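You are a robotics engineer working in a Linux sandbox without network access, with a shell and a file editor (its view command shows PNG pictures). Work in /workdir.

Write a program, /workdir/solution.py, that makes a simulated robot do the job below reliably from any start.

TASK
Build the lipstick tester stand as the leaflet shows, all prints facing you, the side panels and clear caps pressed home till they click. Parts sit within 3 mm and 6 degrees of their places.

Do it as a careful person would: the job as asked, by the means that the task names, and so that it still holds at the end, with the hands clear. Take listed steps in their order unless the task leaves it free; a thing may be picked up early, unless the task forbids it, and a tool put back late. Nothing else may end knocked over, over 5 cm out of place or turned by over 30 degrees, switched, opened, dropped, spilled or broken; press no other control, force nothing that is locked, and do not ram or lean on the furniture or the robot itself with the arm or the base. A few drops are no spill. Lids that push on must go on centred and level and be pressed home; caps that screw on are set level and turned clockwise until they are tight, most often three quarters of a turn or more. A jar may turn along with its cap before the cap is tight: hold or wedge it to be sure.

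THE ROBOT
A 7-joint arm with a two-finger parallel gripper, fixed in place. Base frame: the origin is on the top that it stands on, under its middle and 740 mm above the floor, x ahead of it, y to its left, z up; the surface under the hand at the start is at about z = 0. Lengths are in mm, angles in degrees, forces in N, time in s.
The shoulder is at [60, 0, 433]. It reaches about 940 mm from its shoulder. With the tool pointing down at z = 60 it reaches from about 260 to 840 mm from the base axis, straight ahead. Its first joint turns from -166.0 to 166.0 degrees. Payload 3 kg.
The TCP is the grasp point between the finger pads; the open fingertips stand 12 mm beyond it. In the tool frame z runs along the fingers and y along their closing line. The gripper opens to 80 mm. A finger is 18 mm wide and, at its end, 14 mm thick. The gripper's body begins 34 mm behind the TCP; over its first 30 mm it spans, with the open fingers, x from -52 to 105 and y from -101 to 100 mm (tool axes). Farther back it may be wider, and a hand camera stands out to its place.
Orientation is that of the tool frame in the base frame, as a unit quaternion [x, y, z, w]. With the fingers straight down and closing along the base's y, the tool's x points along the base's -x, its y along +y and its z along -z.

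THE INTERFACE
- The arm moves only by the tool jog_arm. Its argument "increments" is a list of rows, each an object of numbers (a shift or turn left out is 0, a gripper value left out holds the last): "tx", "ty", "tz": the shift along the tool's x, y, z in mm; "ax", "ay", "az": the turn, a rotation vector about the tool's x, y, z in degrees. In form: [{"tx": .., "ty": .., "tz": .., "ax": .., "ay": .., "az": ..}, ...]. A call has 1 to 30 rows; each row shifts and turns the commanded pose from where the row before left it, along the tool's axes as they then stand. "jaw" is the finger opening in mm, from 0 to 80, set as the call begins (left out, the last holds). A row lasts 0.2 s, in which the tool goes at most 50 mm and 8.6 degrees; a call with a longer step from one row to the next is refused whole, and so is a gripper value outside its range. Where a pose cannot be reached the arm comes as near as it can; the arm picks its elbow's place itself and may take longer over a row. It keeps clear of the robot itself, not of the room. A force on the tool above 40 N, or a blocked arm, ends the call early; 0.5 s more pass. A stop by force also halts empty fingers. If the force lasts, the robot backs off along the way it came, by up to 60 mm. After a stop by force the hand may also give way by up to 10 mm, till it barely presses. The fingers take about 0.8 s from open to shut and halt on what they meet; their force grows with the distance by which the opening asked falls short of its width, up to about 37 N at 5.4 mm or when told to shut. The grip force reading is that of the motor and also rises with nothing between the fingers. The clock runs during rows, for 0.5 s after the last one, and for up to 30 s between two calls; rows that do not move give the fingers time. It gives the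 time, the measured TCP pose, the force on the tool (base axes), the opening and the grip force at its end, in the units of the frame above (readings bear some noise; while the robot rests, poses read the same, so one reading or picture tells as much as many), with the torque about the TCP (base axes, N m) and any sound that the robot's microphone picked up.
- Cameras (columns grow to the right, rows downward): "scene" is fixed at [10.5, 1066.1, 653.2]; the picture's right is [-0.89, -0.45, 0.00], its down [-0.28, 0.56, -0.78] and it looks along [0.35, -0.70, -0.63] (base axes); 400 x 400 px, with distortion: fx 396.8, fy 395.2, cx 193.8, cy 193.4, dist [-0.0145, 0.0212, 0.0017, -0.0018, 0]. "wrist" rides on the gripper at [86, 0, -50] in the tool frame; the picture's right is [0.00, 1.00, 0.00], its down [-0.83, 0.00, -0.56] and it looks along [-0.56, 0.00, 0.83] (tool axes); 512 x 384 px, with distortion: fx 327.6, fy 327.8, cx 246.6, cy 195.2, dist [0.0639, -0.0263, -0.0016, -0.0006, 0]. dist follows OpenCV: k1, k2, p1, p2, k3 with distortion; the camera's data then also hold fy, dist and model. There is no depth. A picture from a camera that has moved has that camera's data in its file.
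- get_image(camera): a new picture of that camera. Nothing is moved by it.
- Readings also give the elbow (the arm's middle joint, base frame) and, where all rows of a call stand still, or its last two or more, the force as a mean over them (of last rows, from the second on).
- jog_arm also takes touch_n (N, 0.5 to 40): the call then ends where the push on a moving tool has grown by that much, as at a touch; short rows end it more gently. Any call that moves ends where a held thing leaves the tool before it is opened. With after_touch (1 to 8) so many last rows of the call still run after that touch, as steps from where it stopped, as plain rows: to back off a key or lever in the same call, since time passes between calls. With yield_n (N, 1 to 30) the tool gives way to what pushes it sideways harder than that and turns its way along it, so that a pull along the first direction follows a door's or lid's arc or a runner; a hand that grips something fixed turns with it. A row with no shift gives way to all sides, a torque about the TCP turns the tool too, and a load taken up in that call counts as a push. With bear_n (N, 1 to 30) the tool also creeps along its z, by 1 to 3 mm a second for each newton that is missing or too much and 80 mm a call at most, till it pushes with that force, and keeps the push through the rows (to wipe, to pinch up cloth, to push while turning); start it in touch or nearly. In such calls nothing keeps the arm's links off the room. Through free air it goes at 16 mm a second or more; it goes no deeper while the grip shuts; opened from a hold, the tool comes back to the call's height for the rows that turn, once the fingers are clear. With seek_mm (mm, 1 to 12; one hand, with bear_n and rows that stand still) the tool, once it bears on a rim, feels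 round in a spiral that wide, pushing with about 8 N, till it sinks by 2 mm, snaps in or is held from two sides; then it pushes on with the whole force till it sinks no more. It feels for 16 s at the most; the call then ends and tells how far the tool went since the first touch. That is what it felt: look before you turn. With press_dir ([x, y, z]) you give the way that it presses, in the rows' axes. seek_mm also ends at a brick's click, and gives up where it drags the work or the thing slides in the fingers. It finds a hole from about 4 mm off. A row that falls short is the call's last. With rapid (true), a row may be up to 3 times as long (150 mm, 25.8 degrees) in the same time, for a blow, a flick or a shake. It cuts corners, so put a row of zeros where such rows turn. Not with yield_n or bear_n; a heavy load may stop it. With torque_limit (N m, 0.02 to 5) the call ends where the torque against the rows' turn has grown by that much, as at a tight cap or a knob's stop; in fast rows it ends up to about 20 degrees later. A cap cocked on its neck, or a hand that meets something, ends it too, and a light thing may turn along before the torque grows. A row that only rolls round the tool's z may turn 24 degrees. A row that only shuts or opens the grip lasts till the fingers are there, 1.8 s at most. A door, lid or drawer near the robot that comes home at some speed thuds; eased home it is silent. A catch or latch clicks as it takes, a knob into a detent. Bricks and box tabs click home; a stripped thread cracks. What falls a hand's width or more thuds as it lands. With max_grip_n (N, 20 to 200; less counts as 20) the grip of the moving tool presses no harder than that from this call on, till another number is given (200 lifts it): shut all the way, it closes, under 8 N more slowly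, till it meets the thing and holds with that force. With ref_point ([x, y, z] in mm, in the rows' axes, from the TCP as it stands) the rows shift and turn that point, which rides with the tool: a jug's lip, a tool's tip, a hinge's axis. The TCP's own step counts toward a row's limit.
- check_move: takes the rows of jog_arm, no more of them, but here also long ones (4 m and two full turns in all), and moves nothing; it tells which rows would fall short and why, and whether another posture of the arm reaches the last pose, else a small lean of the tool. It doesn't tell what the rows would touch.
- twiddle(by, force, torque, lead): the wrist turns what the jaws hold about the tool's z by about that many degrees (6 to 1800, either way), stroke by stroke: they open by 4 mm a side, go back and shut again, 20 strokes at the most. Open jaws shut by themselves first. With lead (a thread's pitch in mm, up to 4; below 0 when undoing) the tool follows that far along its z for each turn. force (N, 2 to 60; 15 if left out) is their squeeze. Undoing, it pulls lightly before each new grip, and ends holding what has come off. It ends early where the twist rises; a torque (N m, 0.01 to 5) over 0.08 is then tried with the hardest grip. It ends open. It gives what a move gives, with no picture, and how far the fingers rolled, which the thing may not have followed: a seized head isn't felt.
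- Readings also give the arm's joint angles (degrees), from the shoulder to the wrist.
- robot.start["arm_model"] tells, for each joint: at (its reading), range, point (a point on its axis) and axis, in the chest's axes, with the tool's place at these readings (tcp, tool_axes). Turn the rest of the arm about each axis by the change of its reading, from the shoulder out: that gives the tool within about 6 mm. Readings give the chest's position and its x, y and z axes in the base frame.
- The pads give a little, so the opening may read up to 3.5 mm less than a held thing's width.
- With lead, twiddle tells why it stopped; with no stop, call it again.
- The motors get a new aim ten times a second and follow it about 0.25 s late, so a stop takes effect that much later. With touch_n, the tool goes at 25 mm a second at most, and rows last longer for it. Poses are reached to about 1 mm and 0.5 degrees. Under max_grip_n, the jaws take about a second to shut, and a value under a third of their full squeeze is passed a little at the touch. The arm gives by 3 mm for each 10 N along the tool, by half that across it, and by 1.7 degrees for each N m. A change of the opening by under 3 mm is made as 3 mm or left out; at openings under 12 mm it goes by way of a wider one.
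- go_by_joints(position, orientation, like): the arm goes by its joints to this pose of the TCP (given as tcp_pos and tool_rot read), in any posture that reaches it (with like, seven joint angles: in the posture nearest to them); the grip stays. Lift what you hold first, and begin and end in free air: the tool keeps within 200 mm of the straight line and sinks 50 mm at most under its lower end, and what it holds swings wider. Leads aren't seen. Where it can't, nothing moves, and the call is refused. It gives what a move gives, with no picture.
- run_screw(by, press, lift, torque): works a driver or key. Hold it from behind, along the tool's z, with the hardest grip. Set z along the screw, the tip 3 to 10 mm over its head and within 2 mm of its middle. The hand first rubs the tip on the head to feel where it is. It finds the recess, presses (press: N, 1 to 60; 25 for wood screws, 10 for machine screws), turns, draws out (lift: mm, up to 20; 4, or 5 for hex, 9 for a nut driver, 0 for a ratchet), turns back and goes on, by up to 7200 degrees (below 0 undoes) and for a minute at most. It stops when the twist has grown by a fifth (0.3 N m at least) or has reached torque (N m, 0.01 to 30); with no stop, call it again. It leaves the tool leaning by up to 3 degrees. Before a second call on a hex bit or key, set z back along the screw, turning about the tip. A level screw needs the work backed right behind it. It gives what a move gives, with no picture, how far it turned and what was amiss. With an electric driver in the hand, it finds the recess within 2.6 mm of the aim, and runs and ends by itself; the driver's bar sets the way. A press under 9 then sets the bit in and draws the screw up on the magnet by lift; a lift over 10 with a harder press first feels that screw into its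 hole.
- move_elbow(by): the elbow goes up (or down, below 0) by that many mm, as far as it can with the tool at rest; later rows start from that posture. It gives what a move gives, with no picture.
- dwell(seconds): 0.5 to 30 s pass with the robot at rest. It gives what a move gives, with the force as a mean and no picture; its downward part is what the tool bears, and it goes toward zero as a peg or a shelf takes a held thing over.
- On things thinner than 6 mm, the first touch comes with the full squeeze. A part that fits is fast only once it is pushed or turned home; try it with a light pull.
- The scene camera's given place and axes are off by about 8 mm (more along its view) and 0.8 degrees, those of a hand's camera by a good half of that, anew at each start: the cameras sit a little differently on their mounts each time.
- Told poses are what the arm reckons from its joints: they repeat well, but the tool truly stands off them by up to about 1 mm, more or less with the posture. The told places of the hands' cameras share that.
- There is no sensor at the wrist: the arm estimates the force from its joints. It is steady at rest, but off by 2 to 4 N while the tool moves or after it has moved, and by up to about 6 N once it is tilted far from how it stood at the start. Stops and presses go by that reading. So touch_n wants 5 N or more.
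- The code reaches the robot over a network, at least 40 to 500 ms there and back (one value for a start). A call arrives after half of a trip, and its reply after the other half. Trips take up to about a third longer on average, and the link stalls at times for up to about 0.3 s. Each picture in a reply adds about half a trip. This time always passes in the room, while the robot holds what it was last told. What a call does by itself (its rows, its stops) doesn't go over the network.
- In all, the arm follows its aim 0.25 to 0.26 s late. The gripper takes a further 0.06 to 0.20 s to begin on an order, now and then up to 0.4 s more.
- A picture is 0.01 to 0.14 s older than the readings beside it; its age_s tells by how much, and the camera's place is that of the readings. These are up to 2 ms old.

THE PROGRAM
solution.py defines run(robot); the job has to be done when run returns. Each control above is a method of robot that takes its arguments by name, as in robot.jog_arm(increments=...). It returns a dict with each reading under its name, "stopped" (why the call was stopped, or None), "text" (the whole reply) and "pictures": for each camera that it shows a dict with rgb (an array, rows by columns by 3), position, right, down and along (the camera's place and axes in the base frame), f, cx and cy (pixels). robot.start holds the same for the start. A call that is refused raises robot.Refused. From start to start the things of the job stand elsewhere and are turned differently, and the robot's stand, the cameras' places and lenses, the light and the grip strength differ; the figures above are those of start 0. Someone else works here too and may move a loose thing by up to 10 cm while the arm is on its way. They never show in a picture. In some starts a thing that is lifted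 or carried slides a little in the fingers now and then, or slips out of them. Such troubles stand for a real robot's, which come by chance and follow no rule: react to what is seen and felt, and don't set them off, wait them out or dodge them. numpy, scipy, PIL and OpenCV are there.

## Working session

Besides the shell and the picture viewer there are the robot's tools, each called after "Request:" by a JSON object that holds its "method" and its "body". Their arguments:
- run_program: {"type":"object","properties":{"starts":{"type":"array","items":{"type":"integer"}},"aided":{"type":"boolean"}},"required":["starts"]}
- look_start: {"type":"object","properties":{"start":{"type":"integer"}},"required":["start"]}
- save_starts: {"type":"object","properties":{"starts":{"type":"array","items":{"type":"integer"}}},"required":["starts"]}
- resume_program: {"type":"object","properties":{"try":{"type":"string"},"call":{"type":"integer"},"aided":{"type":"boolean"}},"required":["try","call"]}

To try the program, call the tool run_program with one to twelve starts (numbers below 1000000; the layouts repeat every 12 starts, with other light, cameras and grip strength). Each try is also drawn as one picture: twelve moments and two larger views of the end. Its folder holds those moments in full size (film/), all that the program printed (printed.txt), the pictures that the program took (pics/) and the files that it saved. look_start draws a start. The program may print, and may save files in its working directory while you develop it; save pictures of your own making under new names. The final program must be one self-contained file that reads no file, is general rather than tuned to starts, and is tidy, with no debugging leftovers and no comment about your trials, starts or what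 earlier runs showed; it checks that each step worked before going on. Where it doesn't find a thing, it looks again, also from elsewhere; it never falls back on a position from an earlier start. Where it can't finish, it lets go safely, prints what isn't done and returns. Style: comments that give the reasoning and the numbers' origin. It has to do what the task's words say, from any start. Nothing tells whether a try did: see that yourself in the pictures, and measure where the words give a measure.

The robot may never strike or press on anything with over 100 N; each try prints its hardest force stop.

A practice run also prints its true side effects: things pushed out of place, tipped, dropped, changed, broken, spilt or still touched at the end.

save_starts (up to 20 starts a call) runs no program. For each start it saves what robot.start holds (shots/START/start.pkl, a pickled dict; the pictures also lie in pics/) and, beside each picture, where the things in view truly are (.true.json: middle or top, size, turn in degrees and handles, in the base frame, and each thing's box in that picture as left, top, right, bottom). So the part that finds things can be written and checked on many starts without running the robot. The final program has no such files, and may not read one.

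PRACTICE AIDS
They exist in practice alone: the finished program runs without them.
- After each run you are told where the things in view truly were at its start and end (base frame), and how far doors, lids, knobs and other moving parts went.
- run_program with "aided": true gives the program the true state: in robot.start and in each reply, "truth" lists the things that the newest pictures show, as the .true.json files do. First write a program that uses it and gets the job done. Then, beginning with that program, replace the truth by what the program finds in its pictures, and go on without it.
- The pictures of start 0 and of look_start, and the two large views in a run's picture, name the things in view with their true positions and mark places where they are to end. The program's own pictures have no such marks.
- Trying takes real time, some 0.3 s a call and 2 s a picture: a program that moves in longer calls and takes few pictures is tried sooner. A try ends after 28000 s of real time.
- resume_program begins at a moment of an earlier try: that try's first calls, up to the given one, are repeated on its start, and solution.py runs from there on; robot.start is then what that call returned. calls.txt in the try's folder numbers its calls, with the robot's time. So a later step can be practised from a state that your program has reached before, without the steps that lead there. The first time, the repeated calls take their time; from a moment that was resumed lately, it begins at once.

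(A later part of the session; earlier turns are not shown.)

```bash
cd /workdir && cat src/c_plan.py; cat tracer.py dev.py droptest.py
```

```text
# ------------------------------------------------------------------ grasping

# Costs add up lean, lack of room and strain on the joints: under 9 is easy, over 25 barely possible.
# pose: of the tool in the part's frame; width: of the part there; cost: 0 for the
# best hold; slack: how much wider the part is to fingers that come askew.
Grasp = namedtuple('Grasp', 'pose width cost slack', defaults=[0])
# Where the tool is to be, the arm's posture at the start of its last straight
# stretch, that start, and the finger opening that fits in there.
Stance = namedtuple('Stance', 'cost pose q start opening')
NO_STANCE = Stance(np.inf, None, None, None, None)
Way = namedtuple('Way', 'cost grasp stance')


def tip_depth(lean):
    """How far the lowest corner of a leaning finger (18 mm wide) is under the TCP."""
    return 12.7 * abs(np.cos(np.radians(lean))) + 9 * abs(np.sin(np.radians(lean)))


def round_grasps(thing):
    """Side grasps; a lean of 0 is from the part's top. Those near 45 degrees
    suit a part both lying and standing, so they can turn it upright."""
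    radius = thing.solids[0].half[0]
    for lean in (0, 10, -10, 20, -20, 30, -30, 38, -38, 45, -45):
        if thing.kind in SHADES:  # by the sleeve, since the palm must clear the tip
            height, width = 37 + tip_depth(lean), 16
        else:
            height, width = thing.height - 14, 2 * radius
        yield Grasp(shift(z=height) @ hand_down(0, lean), width, (lean / 25) ** 2)
    for lean in (45, 50, 70, 90, -90, -110, -135):
        back = max(0, tip_depth(90 - lean) + 1 - radius) * np.sign(lean)  # tips off the table
        height = {'cap': 28, 'pot': 34}.get(thing.kind, 31) if abs(lean) < 60 else 22
        yield Grasp(shift(-back, 0, height) @ hand_down(0, lean), 2 * radius, 1 + (abs(lean) - 45) / 45)


def awkward_round_grasps(thing, random):
    """Random grasps that come askew, by the ends or with the very fingertips,
    to fetch a part from beside something or from the end of the arm's reach."""
    radius, lipstick, standing = thing.solids[0].half[0], thing.kind in SHADES, abs(thing.pose[2, 2]) > 0.7
    width, side = 16 if lipstick and standing else 2 * radius, resting_poses(thing)[1]
    most, count = (32, 250) if standing else (15, 900)  # the closing line's tilt, which the table limits
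    for yaw, lean, tilt, off in random.uniform([0, -52, -most, 0], [360, 52, most, 1], (count, 4)):
        tool = turn('z', yaw) @ turn('x', tilt) @ hand_down(0, lean)
        skew = abs(tilt) if standing else 90 - abs(90 - yaw % 180)
        sin, cos = np.sin(np.radians(skew)), np.cos(np.radians(skew))
        span = min(thing.height * sin + width * cos, (width + 18 * sin) / cos)  # over the ends, or a pad's edges
        tips = [apply(tool, finger)[:, 2].min() for finger in np.split(fingers(span + 6), 2)]
        cost = 4 + (tilt / 9) ** 2 + 4 * sin * cos
        if standing:
            height = 37 - min(tips) if lipstick else thing.height - 14
            tool = shift(*-off * 12 * tool[:2, 2], height) @ tool
            yield Grasp(tool, width, cost + 3 * off ** 2, 2 * np.ceil((span - width) / 2))
        elif max(tips) - min(tips) < radius - 1 and (skew < 35 or not lipstick):  # its tip is soft
            along = -6 - 12 * off if lipstick else (2 * off - 1) * max(0, 10 - skew / 4)
            aside = 7 * (2 * off - 1) ** 3 * (skew > 78)
            tool = shift(along, aside, max(radius, 1.5 - min(tips))) @ tool
            yield Grasp(inv(side) @ tool, width, cost + abs(aside) / 2, 2 * np.ceil((span - width) / 2))


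def hold_of(grasp):
    """The part's pose in the shut fingers: taken up to 40 degrees askew, it turns square to the pads."""
    hold = inv(grasp.pose)
    if grasp.slack and abs(hold[1, 2]) < 0.65:
        return rigid(Rotation.align_vectors(hold[:3, 2] * (X + Z), hold[:3, 2])[0].as_matrix()) @ hold
    return hold


def flat_grasps(thing):
    """Grasps across the part's thickness, from above."""
    for side in (1, -1):
        for lean in (0, 10, -10, 20, -20, 30, -30):
            cost = (lean / 20) ** 2
            if thing.kind == 'panel':  # on the tall half, but near the middle
                yield Grasp(shift(0, 9, 56 + abs(lean) / 7) @ hand_down(90 * side, lean), 6, cost)
            elif thing.kind == 'card':  # off the middle, so that the camera sees down one edge
                if lean <= 0:
                    yield Grasp(shift(-28 * side, 0, 175 - 0.55 * lean) @ hand_down(90 - 90 * side, lean), 3, cost)
            elif abs(lean) <= 20:
                for along, tips in ((0, 2), (27, 2), (-27, 2), (0, 9)):  # a shallow hold lifts the palm
                    yield Grasp(shift(along, 0, tip_depth(lean) + tips) @ hand_down(90 - 90 * side, lean),
                                34, cost + abs(along) / 12 + (tips - 2) / 3)


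def awkward_flat_grasps(thing, random):
    """Random grasps across any of the boxes that make up a fallen part."""
    down, floor = -thing.pose[2, :3], apply(thing.pose, thing.skin(1e3))[:, 2].min()
    pad = np.array([(x, 0, z) for x in np.arange(-8, 9, 2) for z in np.arange(-7, 12, 2)])  # 4 mm2 a point
    for _ in range(1200):
        solid = thing.solids[random.integers(len(thing.solids))]
        across = np.eye(3)[random.integers(3)] * random.choice([-1, 1])
        width = 2 * abs(solid.half @ across)
        if width > 64 or abs(down @ across) > 0.75:
            continue
        along = unit(down - (down @ across) * across)
        point = solid.centre + solid.half * random.uniform(-1, 1, 3) * (1 - np.abs(across))
        lean = np.clip(random.normal(0, 50), -45, 45)  # 45 degrees either way stands a flat part up
        tool = rigid(np.c_[np.cross(across, along), across, along], point) @ turn('y', lean)
        hand = np.vstack([fingers(width + 6), fingers(max(width + 12, 14)), HAND])
        sunk = floor + 1.2 - apply(thing.pose @ tool, hand[:2 * len(FINGER)])[:, 2].min()
        tool = tool @ shift(z=-max(sunk, 0) / (down @ tool[:3, 2]))
        area = 4 * np.sum(solid.distance(apply(tool, pad)) < 0)
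        way_in = apply(thing.pose @ tool, np.vstack([hand, hand - 15 * Z, hand - 30 * Z]))
        if area > 15 and thing.distance(way_in).min() + thing.margin > 1.5:
            yield Grasp(tool, width, 3 + 100 / area + norm(point - Z * thing.height / 3) / 15)


def grasps_for(thing):
    return list(round_grasps(thing) if thing.round else flat_grasps(thing))


def awkward_grasps_for(thing, random):
    return list((awkward_round_grasps if thing.round else awkward_flat_grasps)(thing, random))


def grounded(thing, axis, degrees):
    """The pose of a part that is turned so, and touches the table with its middle over the origin."""
    pose = turn(axis, degrees) @ shift(z=-thing.height / 2)
    return raised(pose, -apply(pose, thing.skin(1e3))[:, 2].min())


def resting_poses(thing):
    """The steady poses of a part, under four times as high as wide. A cap looks alike on either end."""
    turns = [('y', 0), ('y', 90), ('x', 180), ('y', -90), ('x', 90), ('x', -90)]
    poses = [grounded(thing, *t) for t in turns[:3 if thing.kind == 'pot' else 2 if thing.round else 6]]
    sizes = np.ptp(apply(np.array(poses), thing.skin(1e3)), axis=1)
    return [pose for pose, size in zip(poses, sizes) if size[2] < 4 * size[:2].min()]


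class Planner:
    """Chooses grasps that have room and can be reached at both ends of a move."""

    def __init__(self, arm, scout):
        self.arm, self.scout = arm, scout

    def stances(self, thing, poses, grasps, rise=None, but=()):
        """For each pose of the thing and each grasp, the best stance. To pick,
        the tool comes along its axis; to set down, from `rise` mm above."""
        index, tools = [], []
        holds = [inv(hold_of(grasp)) if rise else grasp.pose for grasp in grasps]
        for i, pose in enumerate(poses):
            spins = [0]
            if thing.round:  # if it lies, its x axis is spun to point down or up
                spins = range(0, 360, 15) if abs(pose[2, 2]) > 0.7 else heading(-pose[2]) + np.array([0, 180])
            spun = pose @ np.array([turn('z', spin) for spin in spins])
            for j, hold in enumerate(holds):
                level = thing.round and (rise or not grasps[j].slack)  # if the closing line has to be
                steep = [T for T in spun @ hold if T[2, 2] < -0.6 and (abs(T[2, 1]) < 0.3 or not level)]
                tools += steep
                index += [(i, j)] * len(steep)
        best = [[NO_STANCE] * len(grasps) for _ in poses]
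        if not tools:
            return best
        index, tools, kin = np.array(index), np.array(tools), self.arm.kin
        starts = shift(z=rise) @ tools if rise else tools @ shift(z=-55)
        widths = np.array([grasps[j].width + grasps[j].slack for j in index[:, 1]])
        cost, opening = np.full(len(tools), np.inf), widths + 0.0
        for gap, penalty in ((12, 0), (6, 1.5)):  # the fingers open less where it is tight
            for width in set(widths):
                todo = np.nonzero((widths == width) & (cost > penalty) & kin.within(tools))[0]
                room = np.full(len(todo), 12.0)
                for path in (tools, (tools + starts) / 2, starts, raised(tools, 25)):
                    live = room > 1
                    if live.any():
                        room[live] = np.minimum(room[live], self.arm.hand_room(
                            path[todo[live]], max(width + gap, 14), (thing, *but), 12.0))
                new = np.where(room > 1, ((12 - room) / 3.5) ** 2 + penalty, np.inf)
                opening[todo[new < cost[todo]]] = max(width + gap, 14)
                cost[todo] = np.minimum(cost[todo], new)
        live = np.nonzero(np.isfinite(cost))[0]
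        if len(live):
            q, strain = kin.postures(tools[live])
            q_start, fits = kin.solve(starts[live], q)
            fits &= np.isfinite(strain) & (np.abs(q_start - q).max(1) < 40)
            fits &= np.minimum(self.arm.link_room(q), self.arm.link_room(q_start)) > 8
            total = cost[live] + (strain + kin.strain(q_start)) / 2
            for k in np.nonzero(fits)[0]:
                n = live[k]
                i, j = index[n]
                if total[k] < best[i][j].cost:
                    best[i][j] = Stance(total[k], tools[n], q_start[k], starts[n], opening[n])
        return best

    def ways(self, thing, but=()):
        """The ways to pick a thing up, were the things `but` gone; the best first."""
        ways = []
        for awkward in (False, True):
            if all(way.cost > 9 for way in ways) or not (thing.round or thing.upright()):
                grasps = awkward_grasps_for(thing, self.arm.random) if awkward else grasps_for(thing)
                if thing.inverted():  # its foot serves as its top
                    grasps = [g._replace(pose=inv(thing.pose) @ flipped(thing) @ g.pose) for g in grasps]
                stances = self.stances(thing, [thing.pose], grasps, but=but)[0]
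                ways += [Way(g.cost + s.cost, g, s) for g, s in zip(grasps, stances) if s is not NO_STANCE]
        return sorted(ways, key=lambda way: way.cost)

    def ease(self, thing, but):
        return min([way.cost for way in self.ways(thing, but)], default=np.inf)

    def outlets(self, thing):
        """The level directions in which a part can slide to where it may be grasped; the shortest way first."""
        skin, others, found = apply(thing.pose, thing.skin(6)), self.arm.bodies([thing]), []
        least = min(room_around(skin[None], others)[0], 3) - 1.5  # it may be touching something already
        for way in [turn('z', side)[:3, 0] for side in range(0, 360, 15)]:
            for far in (50, 100, 200):
                track = skin + np.arange(10, far + 1, 10)[:, None, None] * way
                if room_around(track, others).min() < least or self.scout.inland(track[-1] + 40 * way).min() < 0:
                    break
                cost = self.ease(Thing(thing.kind, shift(*far * way) @ thing.pose), [thing])
                if np.isfinite(cost):
                    found.append((cost + far / 5, way))
                    break
        return [way for _, way in sorted(found, key=lambda outlet: outlet[0])]

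    def push_room(self, thing, tools, way):
        """For 40 mm pushes with the shut fingers that begin at these poses: the least of
        their margins, their poses (above, at the part, at the end) and their first postures."""
        arm, kin = self.arm, self.arm.kin
        paths = np.stack([tools @ shift(z=-35), tools, shift(*40 * way) @ tools], 1)
        # Within 12 mm the tips have to meet the part, and near its middle, or it would only spin.
        tips = apply(tools, fingers(0)) + 12 * way
        aside = np.abs((tips - thing.middle()) @ np.cross(Z, way))
        margins = [-np.maximum(thing.distance(tips), aside - 6).min(1), tips[..., 2].min(1)]
        margins += [arm.hand_room(paths[:, k], 0, [thing] * (k == 2), 12.0) for k in range(3)]
        q, strain = kin.postures(tools)
        for k in (2, 1, 0):
            there, fits = kin.solve(paths[:, k], q)
            margins.append(np.where(fits & np.isfinite(strain), arm.link_room(there) - 6, -np.inf))
        return np.min(margins, axis=0), paths, there

    def push(self, thing):
        """A push towards the open, as poses and a first posture. The fingers may come at any
        slant; the few that fit in are bred from the best of random ones, with ever less scatter."""
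        random = self.arm.random
        for way in self.outlets(thing):
            slants = twists(random.uniform(-50, 50, (500, 6)) * [0, 0, 0, 1, 1, 0])
            rolls = [hand_down(yaw) for yaw in random.uniform(0, 360, 500)]
            tools = shift(*thing.middle() - 18 * way + 12 * Z) @ slants @ rolls
            for scatter in np.geomspace(6, 1, 12):
                room, paths, q = self.push_room(thing, tools, way)
                best = np.argsort(-room)[:20]
                brood = random.choice(tools[best], 130) @ twists(random.normal(0, scatter, (130, 6)))
                tools = np.vstack([tools[best], brood])
            if room[best[0]] > 1.5:
                return paths[best[0]], q[best[0]]
        raise NoWay(f'the {thing.kind} is out of reach')

    def spots(self, thing):
        """Free places on the table in front of the stand, the roomiest first."""
        grid = apply(self.scout.plinth.pose, [(x, y, 12) for x in range(-260, 181, 40) for y in range(-390, -119, 30)])
        reach = norm(grid[:, :2] - self.arm.kin.shoulder[:2])
        grid = grid[(reach > 330) & (reach < 640) & (self.scout.inland(grid) > 90)]  # it might roll
        room = room_around(grid[:, None], self.arm.obstacles([thing]), 130.0)
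        chosen = []
        for k in np.argsort(-room):
            if all(norm(grid[k] - c) > 70 for c in chosen):
                chosen.append(grid[k])
        return chosen[:5]

    def rests(self, thing, pose):
        """A resting pose at the free places, turned every way."""
        yaws = [0] if thing.round and abs(pose[2, 2]) > 0.9 else range(0, 360, 30)
        rests = np.array([shift(*spot[:2]) @ turn('z', yaw) @ pose for spot in self.spots(thing) for yaw in yaws])
        return rests[room_around(apply(rests, thing.skin()), self.arm.obstacles([thing])) > 25] if len(rests) else []

    def plan(self, thing, seat, rise, but, limit):
        """The way to pick a thing up, and where to set it down: in its seat or,
        if that costs over `limit`, at a place from where it is better to take."""
        ways, choices = self.ways(thing)[:24 if thing.round else None], []
        if limit > 0:
            seated = self.stances(thing, [seat], [way.grasp for way in ways], rise, but)[0]
            choices += [(way.cost + down.cost, way, seat) for way, down in zip(ways, seated)]
        if ways and thing.kind != 'card' and all(cost > limit for cost, _, _ in choices):  # it can't be had flat
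            ways = ways[:10] if thing.round else ways[::len(ways) // 40 + 1]
            # Near the table the hand can't turn a full 90 degrees, so what is upside down is let tip over.
            for pose in [grounded(thing, 'y', a) for a in (105, 120)] if thing.inverted() else resting_poses(thing):
                grasps, rests = grasps_for(thing), self.rests(thing, pose)
                if not thing.round and pose[2, 2] < 0.9:
                    grasps = awkward_grasps_for(Thing(thing.kind, pose), self.arm.random)
                seated = self.stances(thing, [seat], grasps, rise, but)[0]
                grasps = [g._replace(cost=g.cost + s.cost) for g, s in zip(grasps, seated) if s is not NO_STANCE]
                grasps = sorted(grasps, key=lambda grasp: grasp.cost)[:16]
                for rest, downs, ups in zip(rests, self.stances(thing, rests, [way.grasp for way in ways], 35),
                                            self.stances(thing, rests, grasps)):
                    later = min([40] + [grasp.cost + up.cost for grasp, up in zip(grasps, ups)])
                    choices += [((way.cost + down.cost) / 2 + later + 3, way, rest) for way, down in zip(ways, downs)]
        cost, way, rest = min(choices, key=lambda choice: choice[0], default=(np.inf, None, None))
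        if not np.isfinite(cost):
            raise NoWay(f'no grasp of the {thing.kind} has room')
        return way, rest
# development tracing of core's methods
import core,time,traceback,numpy as np,pickle,functools,sys
from core import *
import dev
D={'depth':0,'robot':None,'job':None,'t0':time.process_time()}
def ps(T):
    if abs(T[2,2])>0.9: return '(%.1f %.1f %.1f y%.1f%s)'%(*T[:3,3],heading(T[:,0]),'' if T[2,2]>0.9995 else ' t%.1f'%angle(T[:3,2],Z))
    return '(%.1f %.1f %.1f top>%.0f t%.0f)'%(*T[:3,3],heading(T[:,2]),angle(T[:3,2],Z))
def fmt(a):
    if isinstance(a,Thing): return a.kind+ps(a.pose)
    if isinstance(a,Seat): return 'seat:%s(%.0f,%.0f)'%(a.kind,*a.pose[:2,3])
    if isinstance(a,Grasp): return 'grasp(%.0f %.0f %.0f lean%.0f c%.1f)'%(*a.pose[:3,3],angle(a.pose[:3,2],-Z),a.cost)
    if isinstance(a,Way): return 'way(c%.1f %s yaw%.0f tilt%.0f %s o%.0f)'%(a.cost,fmt(a.grasp),heading(-a.stance.pose[:,0]),angle(a.stance.pose[:3,2],-Z),'slack%d'%a.grasp.slack if a.grasp.slack else '',a.stance.opening)
    if isinstance(a,Stance): return 'stance(c%.1f o%s)'%(a.cost,a.opening)
    if isinstance(a,View): return 'V%d'%getattr(a,'n',-1)
    if isinstance(a,np.ndarray): return ps(a) if a.shape==(4,4) else (str(a.round(1).tolist()) if a.size<8 else 'arr')
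    if isinstance(a,(list,tuple)): return '['+' '.join(fmt(x) for x in a[:6])+']'
    if isinstance(a,(float,np.floating)): return '%.2f'%a
    return str(a)[:40]
def say(*a):
    r=D['robot']; print('%4d %5.0f %4.0f'%(r.n,r.last['time'],time.process_time()-D['t0']),' '*D['depth']+' '.join(a),file=D['out'],flush=True)
def wrap(cls,name,enter=False):
    f=getattr(cls,name)
    @functools.wraps(f)
    def g(*a,**k):
        args=' '.join(fmt(x) for x in (a[1:] if isinstance(cls,type) else a[:2]))
        if enter: say('>',name,args); D['depth']+=1
        try: r=f(*a,**k)
        except Exception as e:
            if enter: D['depth']-=1
            say('!',name,type(e).__name__,str(e))
            if isinstance(e,ValueError) and not getattr(e,'told',0): e.told=1; traceback.print_exc(file=D['out']); print('VALUEERROR',e)
            raise
        if enter: D['depth']-=1
        else: say(name,args,'->',fmt(r),*( ['now',fmt(a[1])] if name in('refine','calibrate') else ['now',fmt(a[0])] if name=='fit' else []))
        return r
    setattr(cls,name,g)
def install(robot,out):
    D['robot']=robot; D['out']=out
    if D.get('done'): return
    D['done']=1
    snap=Scout.snap
    def s(self):
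        v=snap(self); v.n=D['robot'].n
        if D.get('states') is not None:
            pickle.dump((v.n,[(t.kind,t.pose) for t in self.arm.things if t is not self.arm.held],self.camera.slant,self.camera.wood,self.arm.width,(self.arm.held.kind,self.arm.pose@self.arm.hold) if self.arm.held else None,[(t.margin,t.sure,t.askew) for t in self.arm.things if t is not self.arm.held],self.table),D['states']); D['states'].flush()
        return v
    Scout.snap=s
    for n in 'survey find_plinth overview inspect check_stand find_again'.split(): wrap(Scout,n,True)
    for n in 'search calibrate refine'.split(): wrap(Scout,n)
    for n in 'mount pick insert press verify move_aside clear_back make_room set_down give_up_load feel_for_cap push_out'.split(): wrap(Job,n,True)
    for n in 'gauge_card feel_in stand_is_there is_barred'.split(): wrap(Job,n)
    wrap(Planner,'plan'); wrap(Planner,'push')
    for k,f in list(FACING.items()):
        def g(t,v,o,f=f):
            r=f(t,v,o); say('facing',fmt(t),fmt(v),fmt(float(r))); return r
        FACING[k]=g
    fit0=core.fit
    def fit1(t,views,*a,**k):
        r=fit0(t,views,*a,**k)
        if sys._getframe(1).f_code.co_name in('verify',):
            j=D['job']; ref=j.arm.pose@j.arm.hold if j.arm.held is t else None
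            say(' fit',fmt(t),fmt(r),*(['d',fmt(untwist(inv(ref)@t.pose))] if ref is not None else []))
        return r
    core.fit=fit1
    init=Job.__init__
    def i(self,r): init(self,r); D['job']=self
    Job.__init__=i
def run(robot):
    r=dev.Log(robot); D['states']=open('states.pkl','wb'); install(r,open('trace.txt','w'))
    said=[]
    def p(*a):
        if not said or said[-1]!=a or 'Not' in a[0]:
            if len(said)<14 or 'again' not in a[0]: print(r.n,*a)
        said.append(a)
    core.print=p
    try: core.run(r)
    except Exception: traceback.print_exc(file=sys.stdout); traceback.print_exc(file=D['out'])
    print('calls',r.n,'time',r.last['time'],'cpu',round(time.process_time()-D['t0']))
    j=D['job']
    if j.scout.plinth: print('plinth',ps(j.scout.plinth.pose))
# development helpers: logging proxy and truth
import pickle,time,json
class Log:
    def __init__(s,robot,verbose=True):
        s._r=robot; s.start=robot.start; s.Refused=robot.Refused; s.n=0; s.verbose=verbose; s.last=robot.start; s.f=open('log.pkl','wb'); s.t0=time.time(); s.tag=''; s.err=open('refused.txt','w',buffering=1)
        pickle.dump((0,'start',{},robot.start,''),s.f)
    def __getattr__(s,name):
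        def call(**k):
            try: r=getattr(s._r,name)(**k)
            except s.Refused as e:
                print('REFUSED',name,s.last['tcp_pos'],s.last['joint angles'],{a:[round(x,1) for x in b] for a,b in k.items() if a in('position','like')},e,file=s.err); s.n+=1; pickle.dump((s.n,name,k,{'refused':str(e)},s.tag),s.f); raise
            s.n+=1; pickle.dump((s.n,name,k,r,s.tag),s.f); s.f.flush()
            if 'tcp_pos' in r: s.last=r
            if 'leant' in r['text']: print('LEANT',s.n,[a for a in r if 'leant' in a])
            if r.get('truth'): s.truth=r['truth']
            return r
        return call
def readlog(d):
    out=[]
    with open(d+'/log.pkl','rb') as f:
        while True:
            try: out.append(pickle.load(f))
            except Exception: return out
KIND={'lipstick stand plinth':'plinth','white tier bar':'white','grey tier bar':'grey','header card':'card','applicator pot':'pot','stepped side panel':'panel','clear lipstick cap':'cap','lipstick rack':'tray'}
def kind_of(t): return KIND.get(t['name'],t['name'].split()[0])
def truth_pose(t):
    from core import shift,turn
    c=t['centre']
    if t['tilt']<20: return shift(c[0],c[1],t['foot_top_z'][0])@turn('z',t['yaw'])
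    return shift(*c)@turn('z',t['yaw'])@turn('y',t['tilt'])@shift(z=-t['size'][2]/2)
def start_truth(n):
    T={}
    for c in('scene','wrist'):
        for t in json.load(open(f'/workdir/shots/{n%12}/pics/000_{c}.true.json'))['things']: T[(t['name'],tuple(t['centre']))]=t
    return list(T.values())
# dev: drop each of the chosen kinds once on its way, to practise the recovery
import core,tracer,numpy as np
from core import *
def run(robot,kinds=('panel','panel','white','grey'),steps=3):
    g=np.random.default_rng(int(abs(robot.start['pictures']['wrist']['f']*1000+robot.start['tcp_pos'][0]*10))); todo=list(kinds); del core.STEPS[steps:]
    insert=Job.insert; seen=set()
    def ins(s,seat):
        arm=s.arm; t=arm.held
        if t.kind in todo and id(seat) not in seen:
            todo.remove(t.kind); seen.add(id(seat)); where=g.choice(['lift','mid','mid','hover'])
            st=s.planner.stances(t,[s.pose_of(seat)],[Grasp(inv(arm.hold),arm.grip,0)],seat.rise,s.hosts(seat))[0][0]
            if where=='lift': arm.line(raised(arm.pose,g.uniform(20,60)))
            elif where=='hover': arm.travel(st.start,st.q)
            else:
                lift,stops=arm.route(st.start,st.q)
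                if lift: arm.line(raised(arm.pose,lift))
                path=np.vstack([np.linspace(a,b,10) for a,b in zip(stops,stops[1:])]); k=int(g.uniform(0.25,0.85)*len(path))
                for q in stops[1:k//10+1]: arm.swing(q)
                arm.swing(path[k])
            arm.held=None; arm.jog(arm.aim@shift(*g.normal(0,6,2)),jaw=arm.width+25.,still=5); print('DROP',t.kind,where,arm.pose[:3,3].round())
            raise Lost(t,[arm.pose[:3,3]])
        insert(s,seat)
    Job.insert=ins
    if steps<4: Job.clear_back=lambda s:None
    tracer.run(robot)
```

```bash
cd /workdir && cat src/e_scout.py; cat tr.sh why.sh lg.py sheet.py sheet2.py
```

```text
# ------------------------------------------------------------------- looking

SUPPORTS = ('plinth', 'tray', 'rack')
FACING = {'cap': cap_facing, 'white': bar_facing, 'grey': bar_facing, 'panel': panel_facing}
# The kit; big things come first, since what they cover is left out of later searches.
KIT = ('card', 'panel', 'panel', 'tray', 'white', 'grey', 'pot', 'peony', 'coral', 'ruby', 'violet', 'cocoa', 'sand',
       *['cap'] * 6)
FOUND = 0.16  # share of an outline: true ones get 0.25 to 0.75, chance fits about 0.1


class Scout:
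    """Takes the pictures, and keeps the arm's list of things true."""

    def __init__(self, arm):
        self.arm, self.random = arm, arm.random
        self.camera = Camera(arm.robot.start['pictures']['wrist'], arm.pose)
        self.plinth = None
        self.table = np.zeros((0, 2), np.float32)  # the corners of the wood seen so far
        self.ghosts = []  # what was taken for a part, but wasn't there at a close look

    def snap(self):
        return View(self.arm.robot.get_image(camera='wrist')['pictures']['wrist'], self.camera, self.arm.width)

    def look(self, target, distance, tilts=(0, 25), sides=None, subject=None, unlike=()):
        """Picture a point from about `distance`, tilted from the vertical within
        `tilts`, from one of the headings `sides`. Of many such places the easiest
        is taken that shows the subject and differs from the views `unlike`."""
        arm, draw = self.arm, self.random.uniform
        for slack in (0, 1, 2):
            count = 120
            side = draw(0, 360, count) if sides is None else self.random.choice(sides, count)
            side = side + draw(-15, 15, count) * (1 + slack)
            tilt = draw(tilts[0] - 8 * slack, tilts[1] + 8 * slack, count)
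            roll, far = self.random.normal(0, 40 + 30 * slack, count), draw(1, 1.3 + 0.3 * slack, count)
            cameras = np.array([shift(*target) @ hand_down(s + 180, t) @ turn('z', r + 90) @ shift(z=-distance * f)
                                for s, t, r, f in zip(side, tilt, roll, far)])
            tools, eyes = cameras @ inv(self.camera.in_tool), cameras[:, :3, 3]
            q, cost = arm.kin.postures(tools)
            cost += 8 * (far - 1) + np.abs(q - arm.q).max(1) / 60
            for view in unlike:
                cost += 6 * np.exp(-(norm(eyes - view.eye()) / (0.6 * distance)) ** 2)
            best = [k for k in np.argsort(cost)[:30] if np.isfinite(cost[k])]
            if best:
                best = [k for k, room in zip(best, arm.path_room(q[best])) if room > 20][:12]
            for k in sorted(best, key=lambda k: cost[k] + 15 * self.hidden(subject, eyes[k]))[:2]:
                try:
                    arm.travel(tools[k], q[k])
                except NoWay:
                    continue
                return self.snap()
        raise NoWay('there is no place to look from')

    def hidden(self, thing, eye):
        """The share of a thing that others hide from a point."""
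        if thing is None:
            return 0.0
        points = apply(thing.pose, thing.skin(max(thing.solids[0].half) / 1.5))
        nearest = np.min([t.hit(eye, unit(points - eye))[0] for t in self.arm.bodies([thing])], axis=0)
        return np.mean(nearest < norm(points - eye) - 2)

    def spread_table(self, views):
        """Add the wood in the views to the table's outline."""
        cells = np.stack(np.meshgrid(*[np.arange(-1100, 1100, 8.0)] * 2, [0]), -1)[:, :, 0]
        wood = np.max([sample(v.likeness('wood') * v.clear, v.project(cells)) for v in views], axis=0) > 0.3
        wood = cv2.morphologyEx(wood.astype(np.uint8), cv2.MORPH_OPEN, np.ones((7, 7))) > 0
        corners = np.vstack([self.table, cells[wood][:, :2].astype(np.float32)])
        self.table = cv2.convexHull(corners)[:, 0] if len(corners) else corners

    def learn_table(self, views):
        """Take the table's colour and outline afresh from the views."""
        self.camera.wood, self.table = wood_colour(views), self.table[:0]
        self.spread_table(views)

    def inland(self, points):
        """How far points are inside the table's outline."""
        if len(self.table) < 3:
            return np.full(len(points), -np.inf)
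        inward = unit(np.roll(self.table, -1, 0) - self.table)[:, ::-1] * [-1, 1]
        return np.min(points[:, :2] @ inward.T - np.sum(self.table * inward, 1), axis=1)

    def ground(self, points):
        """The height of whatever lies under each point."""
        heights = [t.height * (t.distance(points * (X + Y) + Z) < 0) for t in self.arm.things if t.kind in SUPPORTS]
        return np.max(heights + [np.zeros(len(points))], axis=0)

    def rests(self, kind, fallen):
        """The poses, but for place and heading, in which a thing may stand or have fallen."""
        poses = resting_poses(Thing(kind, shift()))
        usual = {'leaflet': [shift(z=6) @ turn('x', -30)], 'card': [shift(z=4)], 'panel': [shift(z=16)],  # in the rack
                 'cap': poses[1:] * 3 + [shift(), shift(z=5)]}  # or in a hole of the tray
        if not fallen:
            return np.array(usual.get(kind, [shift()]))
        levels = [0, 0] + [t.height for t in self.arm.things if t.kind in SUPPORTS]
        return np.array([raised(pose, level) for pose in poses for level in levels] + usual.get(kind, []))

    def leeway(self, thing):
        """The directions in which a thing's pose is open, and the frame that they are in."""
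        if thing.kind == 'card' and not thing.askew:  # it may lean a little about its foot
            return np.array([1, 0.3, 0, 3, 0, 0.3] if thing.seat else [4, 4, 0, 1, 0, 4]), thing.pose
        spins = not thing.round or abs(thing.pose[2, 2]) < 0.9
        return np.array([4, 4, 4, 6, 6, 6] if thing.askew else [4, 4, 0, 0, 0, 6 * spins]), shift(*thing.middle())

    def refine(self, thing, views):
        return fit(thing, views, self.arm.bodies(), *self.leeway(thing))

    def search(self, kind, views, rests, fallen=False, askew=False, near=None):
        """The likeliest thing of a kind that is not yet known, and the share of its outline.
        It is rated by outline and colour. True ones rate 0.06 to 3; among the
        many poses of a fallen thing, some rate up to 0.035 by chance."""
        known, solid = self.arm.bodies(), [t for t in self.arm.obstacles() if t.kind != 'unseen']
        ghosts = [t for t in self.ghosts if t.kind == kind]
        matcher = Matcher(kind, views, [t for t in known if t.kind not in SUPPORTS] + ghosts)
        corners = matcher.thing.skin(1e3)

        def possible(poses):
            middles = apply(poses, Z[None] * matcher.thing.height / 2)[:, 0]
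            good = (self.inland(middles) > -25 * fallen) & (room_around(middles[:, None], solid) > 1)
            if self.plinth:  # the kit's patch, and the 10 cm that a thing may be moved
                good &= (np.abs(apply(inv(self.plinth.pose), middles)[:, :2] - [-40, -90]) < [500, 420]).all(1)
            if near is not None:
                good &= norm((middles - near)[:, :2]) < 150
            lowest = apply(poses, corners)[..., 2].min(1)  # the rack holds a panel 16 mm up
            return poses[good & (lowest > -4) & (lowest < np.maximum(self.ground(middles) + 6 + 75 * askew, 17))]

        poses = possible(matcher.guesses(rests, 20000 if askew else 5000, self.random))
        step = 4 + matcher.thing.solids[0].half.max() / 5
        for count in (40 if askew else 14, 6):
            if len(poses):
                poses = matcher.distinct(poses, matcher.score(poses), count)
            if len(poses):
                poses = possible(matcher.climb(poses, np.array([step, step, step * askew, 20 * askew, 20 * askew, 20]),
                                               self.random))
        if kind == 'tray' and len(poses):  # its holes match as well one row off, or crosswise
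            jumps = [shift(25.75 * i, 25.75 * j) @ turn('z', 90 * (i % 2))
                     for i in range(-4, 5) for j in range(-4, 5) if (i + j) % 2 == 0]
            poses = (poses[:, None] @ np.array(jumps)).reshape(-1, 4, 4)
        best, rating, share = None, 0.035 * fallen, 0.0
        supports = [t for t in known if t.kind != 'leaflet']  # its pictures of the parts would seem to lie on it
        for pose in matcher.distinct(poses, matcher.score(poses), 4) if len(poses) else []:
            thing = Thing(kind, pose, 1.0)
            thing.askew = askew
            found = fit(thing, views, known, *self.leeway(thing), reaches=(5, 3, 2, 1.5))
            new, points = found ** 2 * matcher.score(thing.pose[None])[0], apply(thing.pose, thing.skin(8))
            afloat = askew and min(points[:, 2].min(), room_around(points[None], supports)[0]) > 6
            if new > rating and not afloat:
                best, rating, share = thing, new, found
        return best, share

    def calibrate(self, plinth, views):
        """Fit the camera's seat on its mount (off by some 5 mm and half a degree) along with the plinth."""
        return fit(plinth, views, self.arm.bodies(), [10, 10, 0, 0, 0, 4], plinth.pose,
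                   reaches=(10, 8, 6, 4, 3, 2, 1.5, 1.5), slant_leeway=[5, 5, 5, 0.5, 0.5, 0.5])

    def find_plinth(self):
        """Look round from high up, beginning where the hand is. The hand keeps
        to the near side of what it looks at, since there is a wall somewhere beyond."""
        views, self.camera.slant = [], np.eye(4)
        for swing in heading(self.arm.pose[:3, 3]) + np.array([0, 35, -35, 70, -70, 15, -15, 105, -105]):
            views.append(self.look(apply(turn('z', swing), [540, 0, 0]), 470, (5, 20), [swing + 180]))
            self.learn_table(views)
            plinth, share = self.search('plinth', views[-3:], self.rests('plinth', False))
            if share < 0.1:
                continue
            for side in heading(-plinth.middle()) + np.array([-60, 60]):  # glare spoils any single view
                views.append(self.look(plinth.middle(), 450, (12, 25), [side]))
            self.learn_table(views)
            plinth, _ = self.search('plinth', views[-3:], self.rests('plinth', False))
            # A black thing of another size fits only with the camera far off its mount.
            if plinth and self.calibrate(plinth, views[-3:]) > 0.35 and norm(self.camera.slant[:3, 3]) < 20:
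                if plinth.pose[:2, 1] @ plinth.pose[:2, 3] < 0:  # its front is to the robot
                    plinth.pose = flipped(plinth)
                plinth.margin = 0.0
                return plinth, views[-3:]
            self.camera.slant = np.eye(4)
        raise Trouble('the plinth is not to be seen')

    def overview(self, distance=460, jitter=0):
        """Pictures that cover the kit's patch, each part of it from two places or more."""
        places = np.array([(270, 40), (150, -280), (-110, -300), (-330, -240), (-320, 70), (-60, 90)])
        places = places + self.random.uniform(-jitter, jitter, places.shape)
        views = [self.look(apply(self.plinth.pose, [*place, 0]), distance) for place in places]
        self.spread_table(views)
        return views

    def find_tall_things(self, views, wall):
        """Add the leaflet, the rack with its load, and the keep-outs round the kit's patch."""
        stand, found = self.plinth.pose, []
        for kind in ('leaflet', 'panel', 'panel'):
            found.append(self.find(kind, views) or self.find(kind, self.overview(jitter=90)))
            if not found[-1]:
                raise Trouble(f'the {kind} is not to be seen')
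        leaflet, left, right = sorted(found, key=lambda t: (t.kind, t.middle() @ stand[:3, 0]))
        leaflet.margin = 4.0
        # The rack holds the panels 80 mm apart and the card 107 mm behind them.
        # From above the card is a mere line, so look at its front.
        rack = shift(*(left.middle() + right.middle())[:2] / 2) @ turn('z', heading(right.middle() - left.middle()))
        card = Thing('card', rack @ shift(0, 107, 4), 1.0)
        card.views = views
        for side in heading(-rack[:, 1]) + np.array([-25, 25]):
            views.append(self.look(apply(rack, [0, 50, 60]), 400, (25, 40), [side]))
        if abs(norm(right.middle() - left.middle()) - 80) > 8 or self.refine(card, views[-2:]) < FOUND:
            raise Trouble('the card is not to be seen')
        # The table's left edge is square to the heading in which the wood ends soonest.
        turns = [stand @ turn('z', a) for a in range(165, 196)]
        ends = [((self.table - stand[:2, 3]) @ T[:2, 0]).max() for T in turns]
        edge, foot = turns[np.argmin(ends)], leaflet.pose[:2, 3]
        # The wall is where the wood ends, beyond the easel's foot, unless it looks like wood itself.
        depth = ((foot - self.table) @ edge[:2, 1]).max()
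        wall.pose = shift(*foot) @ turn('z', heading(-edge[:, 0])) @ shift(y=depth - 20 if 205 < depth < 280 else 185)
        self.arm.things += [card, Thing('rack', rack), Thing('goods', edge @ shift(min(ends) + 60)),
                            Thing('easel', shift(*foot) @ turn('z', heading(leaflet.pose[:, 0])), 5),
                            Thing('sign', stand @ shift(490, 100))]

    def survey(self):
        """Find the plinth, calibrate the camera on it and find all else."""
        unseen = Thing('unseen', shift(z=285))  # the leaflet's top is 270 mm up
        things = self.arm.things = [t for t in self.arm.things if t.kind in ('mount', 'pole', 'column')] + [unseen]
        self.arm.jog(raised(self.arm.pose, max(330 - self.arm.pose[2, 3], 0)))  # the fingertips over it too
        self.plinth = None
        self.plinth, views = self.find_plinth()
        wall = Thing('wall', self.plinth.pose @ shift(y=270))  # it is some 350 mm behind, and a little askew
        things += [self.plinth, wall]
        views += self.overview()
        self.learn_table(views)
        self.find_tall_things(views, wall)
        unseen.pose = shift(z=105)  # over the panels in their rack
        for side in heading(self.plinth.pose[:, 0]) + np.array([-90, 0, 180]):
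            views.append(self.look(self.plinth.middle(), 280, (15, 30), [side], self.plinth))
        self.calibrate(self.plinth, views)
        for thing in things:
            if thing.kind in ('leaflet', 'panel', 'card'):
                self.refresh(thing, views, FOUND)
        for attempt in range(3):
            for kind in dict.fromkeys(KIT):
                while self.missing(kind) and self.find(kind, views, fallen=attempt > 0):
                    pass
            if attempt == 2 or not any(self.missing(kind) for kind in KIT):
                break
            views = self.overview(360, 90)
        things.remove(unseen)

    def missing(self, kind):
        return KIT.count(kind) > sum(t.kind == kind for t in self.arm.things)

    def find(self, kind, views, fallen=False):
        """Add a thing of that kind to the list, if the views show one more."""
        rests = self.rests(kind, fallen)
        thing, share = self.search(kind, views, rests, fallen)
        for tilt in (6, 20, 60) * fallen:  # it may lie on anything, and lean by about so much
            if share < 0.4:
                tilts = twists(self.random.normal(0, [0, 0, 0, tilt, tilt, 0], (400, 6)))
                poses = tilts @ self.random.choice(rests, 400)
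                poses[:, 2, 3] += self.random.uniform(-15, 90, 400)
                leaning, more = self.search(kind, views, poses, fallen, askew=True)
                if more > share * (1 if thing and thing.askew else 1.3):
                    thing, share = leaning, more
        if share < FOUND:
            return None
        thing.views = views
        self.arm.things.append(thing)
        if kind in SHADES:
            thing.suits = shade_suits(thing, views, self.arm.bodies())
            self.share_out_shades()
        return thing

    def share_out_shades(self):
        """Give the loose lipsticks the shades that suit them best in all, no two the same."""
        lipsticks = [t for t in self.arm.things if t.kind in SHADES]
        suits = [100 * (np.array(SHADES) == t.kind) if t.seat else t.suits for t in lipsticks]
        for lipstick, k in zip(lipsticks, linear_sum_assignment(suits, maximize=True)[1]):
            lipstick.take_for(SHADES[k])

    def find_again(self, kind, places):
        """Look for a thing round the places where it was last, then all over the table."""
        for place in places:
            views = []
            for _ in range(3):
                views.append(self.look(place * (X + Y), 330, (10, 35), unlike=views))
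            thing = self.find(kind, views, fallen=True)
            if thing:
                return thing
        for distance in (460, 360):
            thing = self.find(kind, self.overview(distance, 70), fallen=True)
            if thing:
                return thing
        self.ghosts = []
        raise Trouble(f'the {kind} is not to be seen')

    def inspect(self, thing):
        """Measure a loose thing from close by, and find out which way round it is. Gives the views."""
        distance = 170 + 0.9 * thing.solids[0].half.max() + 70 * (thing.kind == 'card')
        tilts, sides = (15, 35), None
        standing = thing.round and abs(thing.pose[2, 2]) > 0.7  # only the touch tells if a cap is on its lid
        asks = thing.kind in FACING and not thing.sure and not standing
        if thing.kind == 'card':
            sides = [heading(-thing.pose[:, 1])]
        elif thing.kind == 'panel' or asks:  # a panel shows its steps, a bar its print, a cap its ends
            axis = thing.pose[:3, {'panel': 0, 'cap': 2}.get(thing.kind, 1)]
            tilts = (42, 52) if thing.kind == 'cap' else (30, 42)
            sides = [heading(axis), heading(-axis)] if abs(axis[2]) < 0.8 else None
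        views, before = [], thing.pose
        for _ in range(4):
            try:
                views.append(self.look(thing.middle(), distance, tilts, sides, thing, views))
            except NoWay:
                self.ghosts.append(thing)  # no part lies where the arm can't even look at it
                raise Lost(thing, []) from None
            if self.refine(thing, views) < FOUND:
                thing.pose = before
                if len(views) > 1:
                    if thing.steady:  # it has been taken for a part twice
                        self.ghosts.append(thing)
                    raise Lost(thing)
                continue
            if asks:
                evidence = sum(FACING[thing.kind](thing, v, self.arm.bodies([thing])) for v in views)
                if abs(evidence) < 0.9 and len(views) < 4:
                    continue
                if evidence < 0:
                    thing.pose = flipped(thing)
                    self.refine(thing, views)
                thing.sure, asks = abs(evidence) > 0.5, False
            if len(views) >= (3 if thing.askew else 1 if thing.round else 2):
                break
        thing.margin = 0.0
        for other in self.arm.obstacles([thing]):  # the hand will pass close to its neighbours
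            if other.margin and other.kind in KIT and other.distance(thing.middle()) < 120:
                self.refresh(other, other.views + views)
        return views

    def refresh(self, thing, views, least=0.35):
        """Take a better pose from the views, if they show that share of the outline."""
        before, old = thing.pose, thing.middle()
        share = self.refine(thing, views)
        if share > least + 0.02 * norm(thing.middle() - old):
            return True
        thing.pose = before
        return False

    def check_stand(self, subject=None, unlike=()):
        """Measure the plinth anew, since it is loose; the fitted parts go along. Gives the view."""
        plinth, views = self.plinth, []
        while len(views) < 5:
            front, before = heading(-plinth.pose[:, 1]), plinth.pose
            target = (plinth.middle() + (subject or plinth).middle()) / 2
            far = 290 + 30 * len(views) + 6 * self.arm.sag()  # a held card needs 150 mm more
            views.append(self.look(target, far, (15, 35), front + np.array([-30, 0, 30]), subject, [*unlike, *views]))
            if self.refresh(plinth, views[-1:], 0.4):
                change = untwist(inv(before) @ plinth.pose)
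                if norm(change[:2]) < 1.5:  # within the scatter of single views, so average
                    plinth.pose = before @ twist(change / 2)
            elif len(views) > 1:
                fitted = [t for t in self.arm.things if t.seat or t is plinth]
                self.arm.things = [t for t in self.arm.things if t not in fitted]
                moved, share = self.search('plinth', views, self.rests('plinth', False), near=plinth.middle())
                self.arm.things += fitted
                if share < 0.35:
                    continue
                plinth.pose = moved.pose if moved.pose[:2, 0] @ before[:2, 0] > 0 else flipped(moved)
            else:
                continue
            for thing in self.arm.things:
                if thing.seat:
                    thing.pose = plinth.pose @ thing.seat.pose
            return views[-1]
        raise Trouble('the plinth is not to be seen')

    def stand_back(self):
        """Take the hand well clear of everything, to where it sees the stand's front."""
        self.look(self.plinth.middle() + 70 * Z, 400, (25, 35), [heading(-self.plinth.pose[:, 1])])
# short trace: tr.sh DIR from to
awk -v a=${2:-0} -v b=${3:-99999} '$1>=a && $1<=b' $1/trace.txt | grep -v ' fit \| refine \|facing\|> inspect\|> pick\|> check_stand\|gauge V[0-9]* -> False\|there V[0-9]* -> True\|> verify\|> insert\|> overview' | sed 's/  */ /g' | cut -c1-${4:-150}
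# context of each trouble in a run: why.sh DIR [lines before] [after]
grep -v '> inspect\|> check_stand\|facing\|there V[0-9]* -> True\|> overview\|! mount\|is_barred' $1/trace.txt | grep -B${2:-4} -A${3:-4} ' ! ' | sed 's/  */ /g' | cut -c1-${4:-160}
import sys; from dev import *; import numpy as np
L=readlog(sys.argv[1])
for n,name,k,r,tag in L[int(sys.argv[2]):int(sys.argv[3])]:
    if name=='get_image': print(n,'img',tag); continue
    k=dict(k); inc=k.pop('increments',[]); s=np.sum([[row.get(a,0) for a in('tx','ty','tz','ax','ay','az')] for row in inc],0).round(1) if inc else ''
    k.pop('orientation',0)
    print(n,name,len(inc),s,{a:np.round(b,1).tolist() for a,b in k.items()},'->',r['tcp_pos'],r['ft_force'],r['width'],r['time'],r['stopped'],r['joint angles'] if len(sys.argv)>4 else '',{a:r[a] for a in r if a not in('stopped','text','time','tcp_pos','tool_rot','ft_force','torque','width','finger_force','joint angles','elbow','chest position','chest axes','pictures','truth',"joints allow a turn about the tool's z of",'mean force')})
import sys, glob, os
from PIL import Image, ImageDraw
run=sys.argv[1]; starts=sys.argv[2].split(',')
ims=[]
for s in starts:
    d=f'runs/{run}_start{s}/pics'
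    w=sorted(glob.glob(d+'/*wrist.png'))[-1]
    im=Image.open(w).convert('RGB'); ImageDraw.Draw(im).text((5,5),f'{s} {os.path.basename(w)}',fill=(255,0,0))
    ims.append(im)
W,H=ims[0].size
cols=int(sys.argv[3]) if len(sys.argv)>3 else 4
rows=(len(ims)+cols-1)//cols
S=Image.new('RGB',(W*cols,H*rows))
for i,im in enumerate(ims): S.paste(im,((i%cols)*W,(i//cols)*H))
S.save('/tmp/sheet.png')
import sys, glob, os
from PIL import Image, ImageDraw
d=sys.argv[1]; a,b=int(sys.argv[2]),int(sys.argv[3]); cols=int(sys.argv[4]); sc=float(sys.argv[5]) if len(sys.argv)>5 else 1
fs=sorted(glob.glob(d+'/pics/*wrist.png'))[a:b or None]
ims=[]
for w in fs:
    im=Image.open(w).convert('RGB'); im=im.resize((int(im.width*sc),int(im.height*sc))); ImageDraw.Draw(im).text((5,5),os.path.basename(w),fill=(255,0,0))
    ims.append(im)
W,H=ims[0].size
rows=(len(ims)+cols-1)//cols
S=Image.new('RGB',(W*cols,H*rows))
for i,im in enumerate(ims): S.paste(im,((i%cols)*W,(i//cols)*H))
S.save('/tmp/sheet.png')
```

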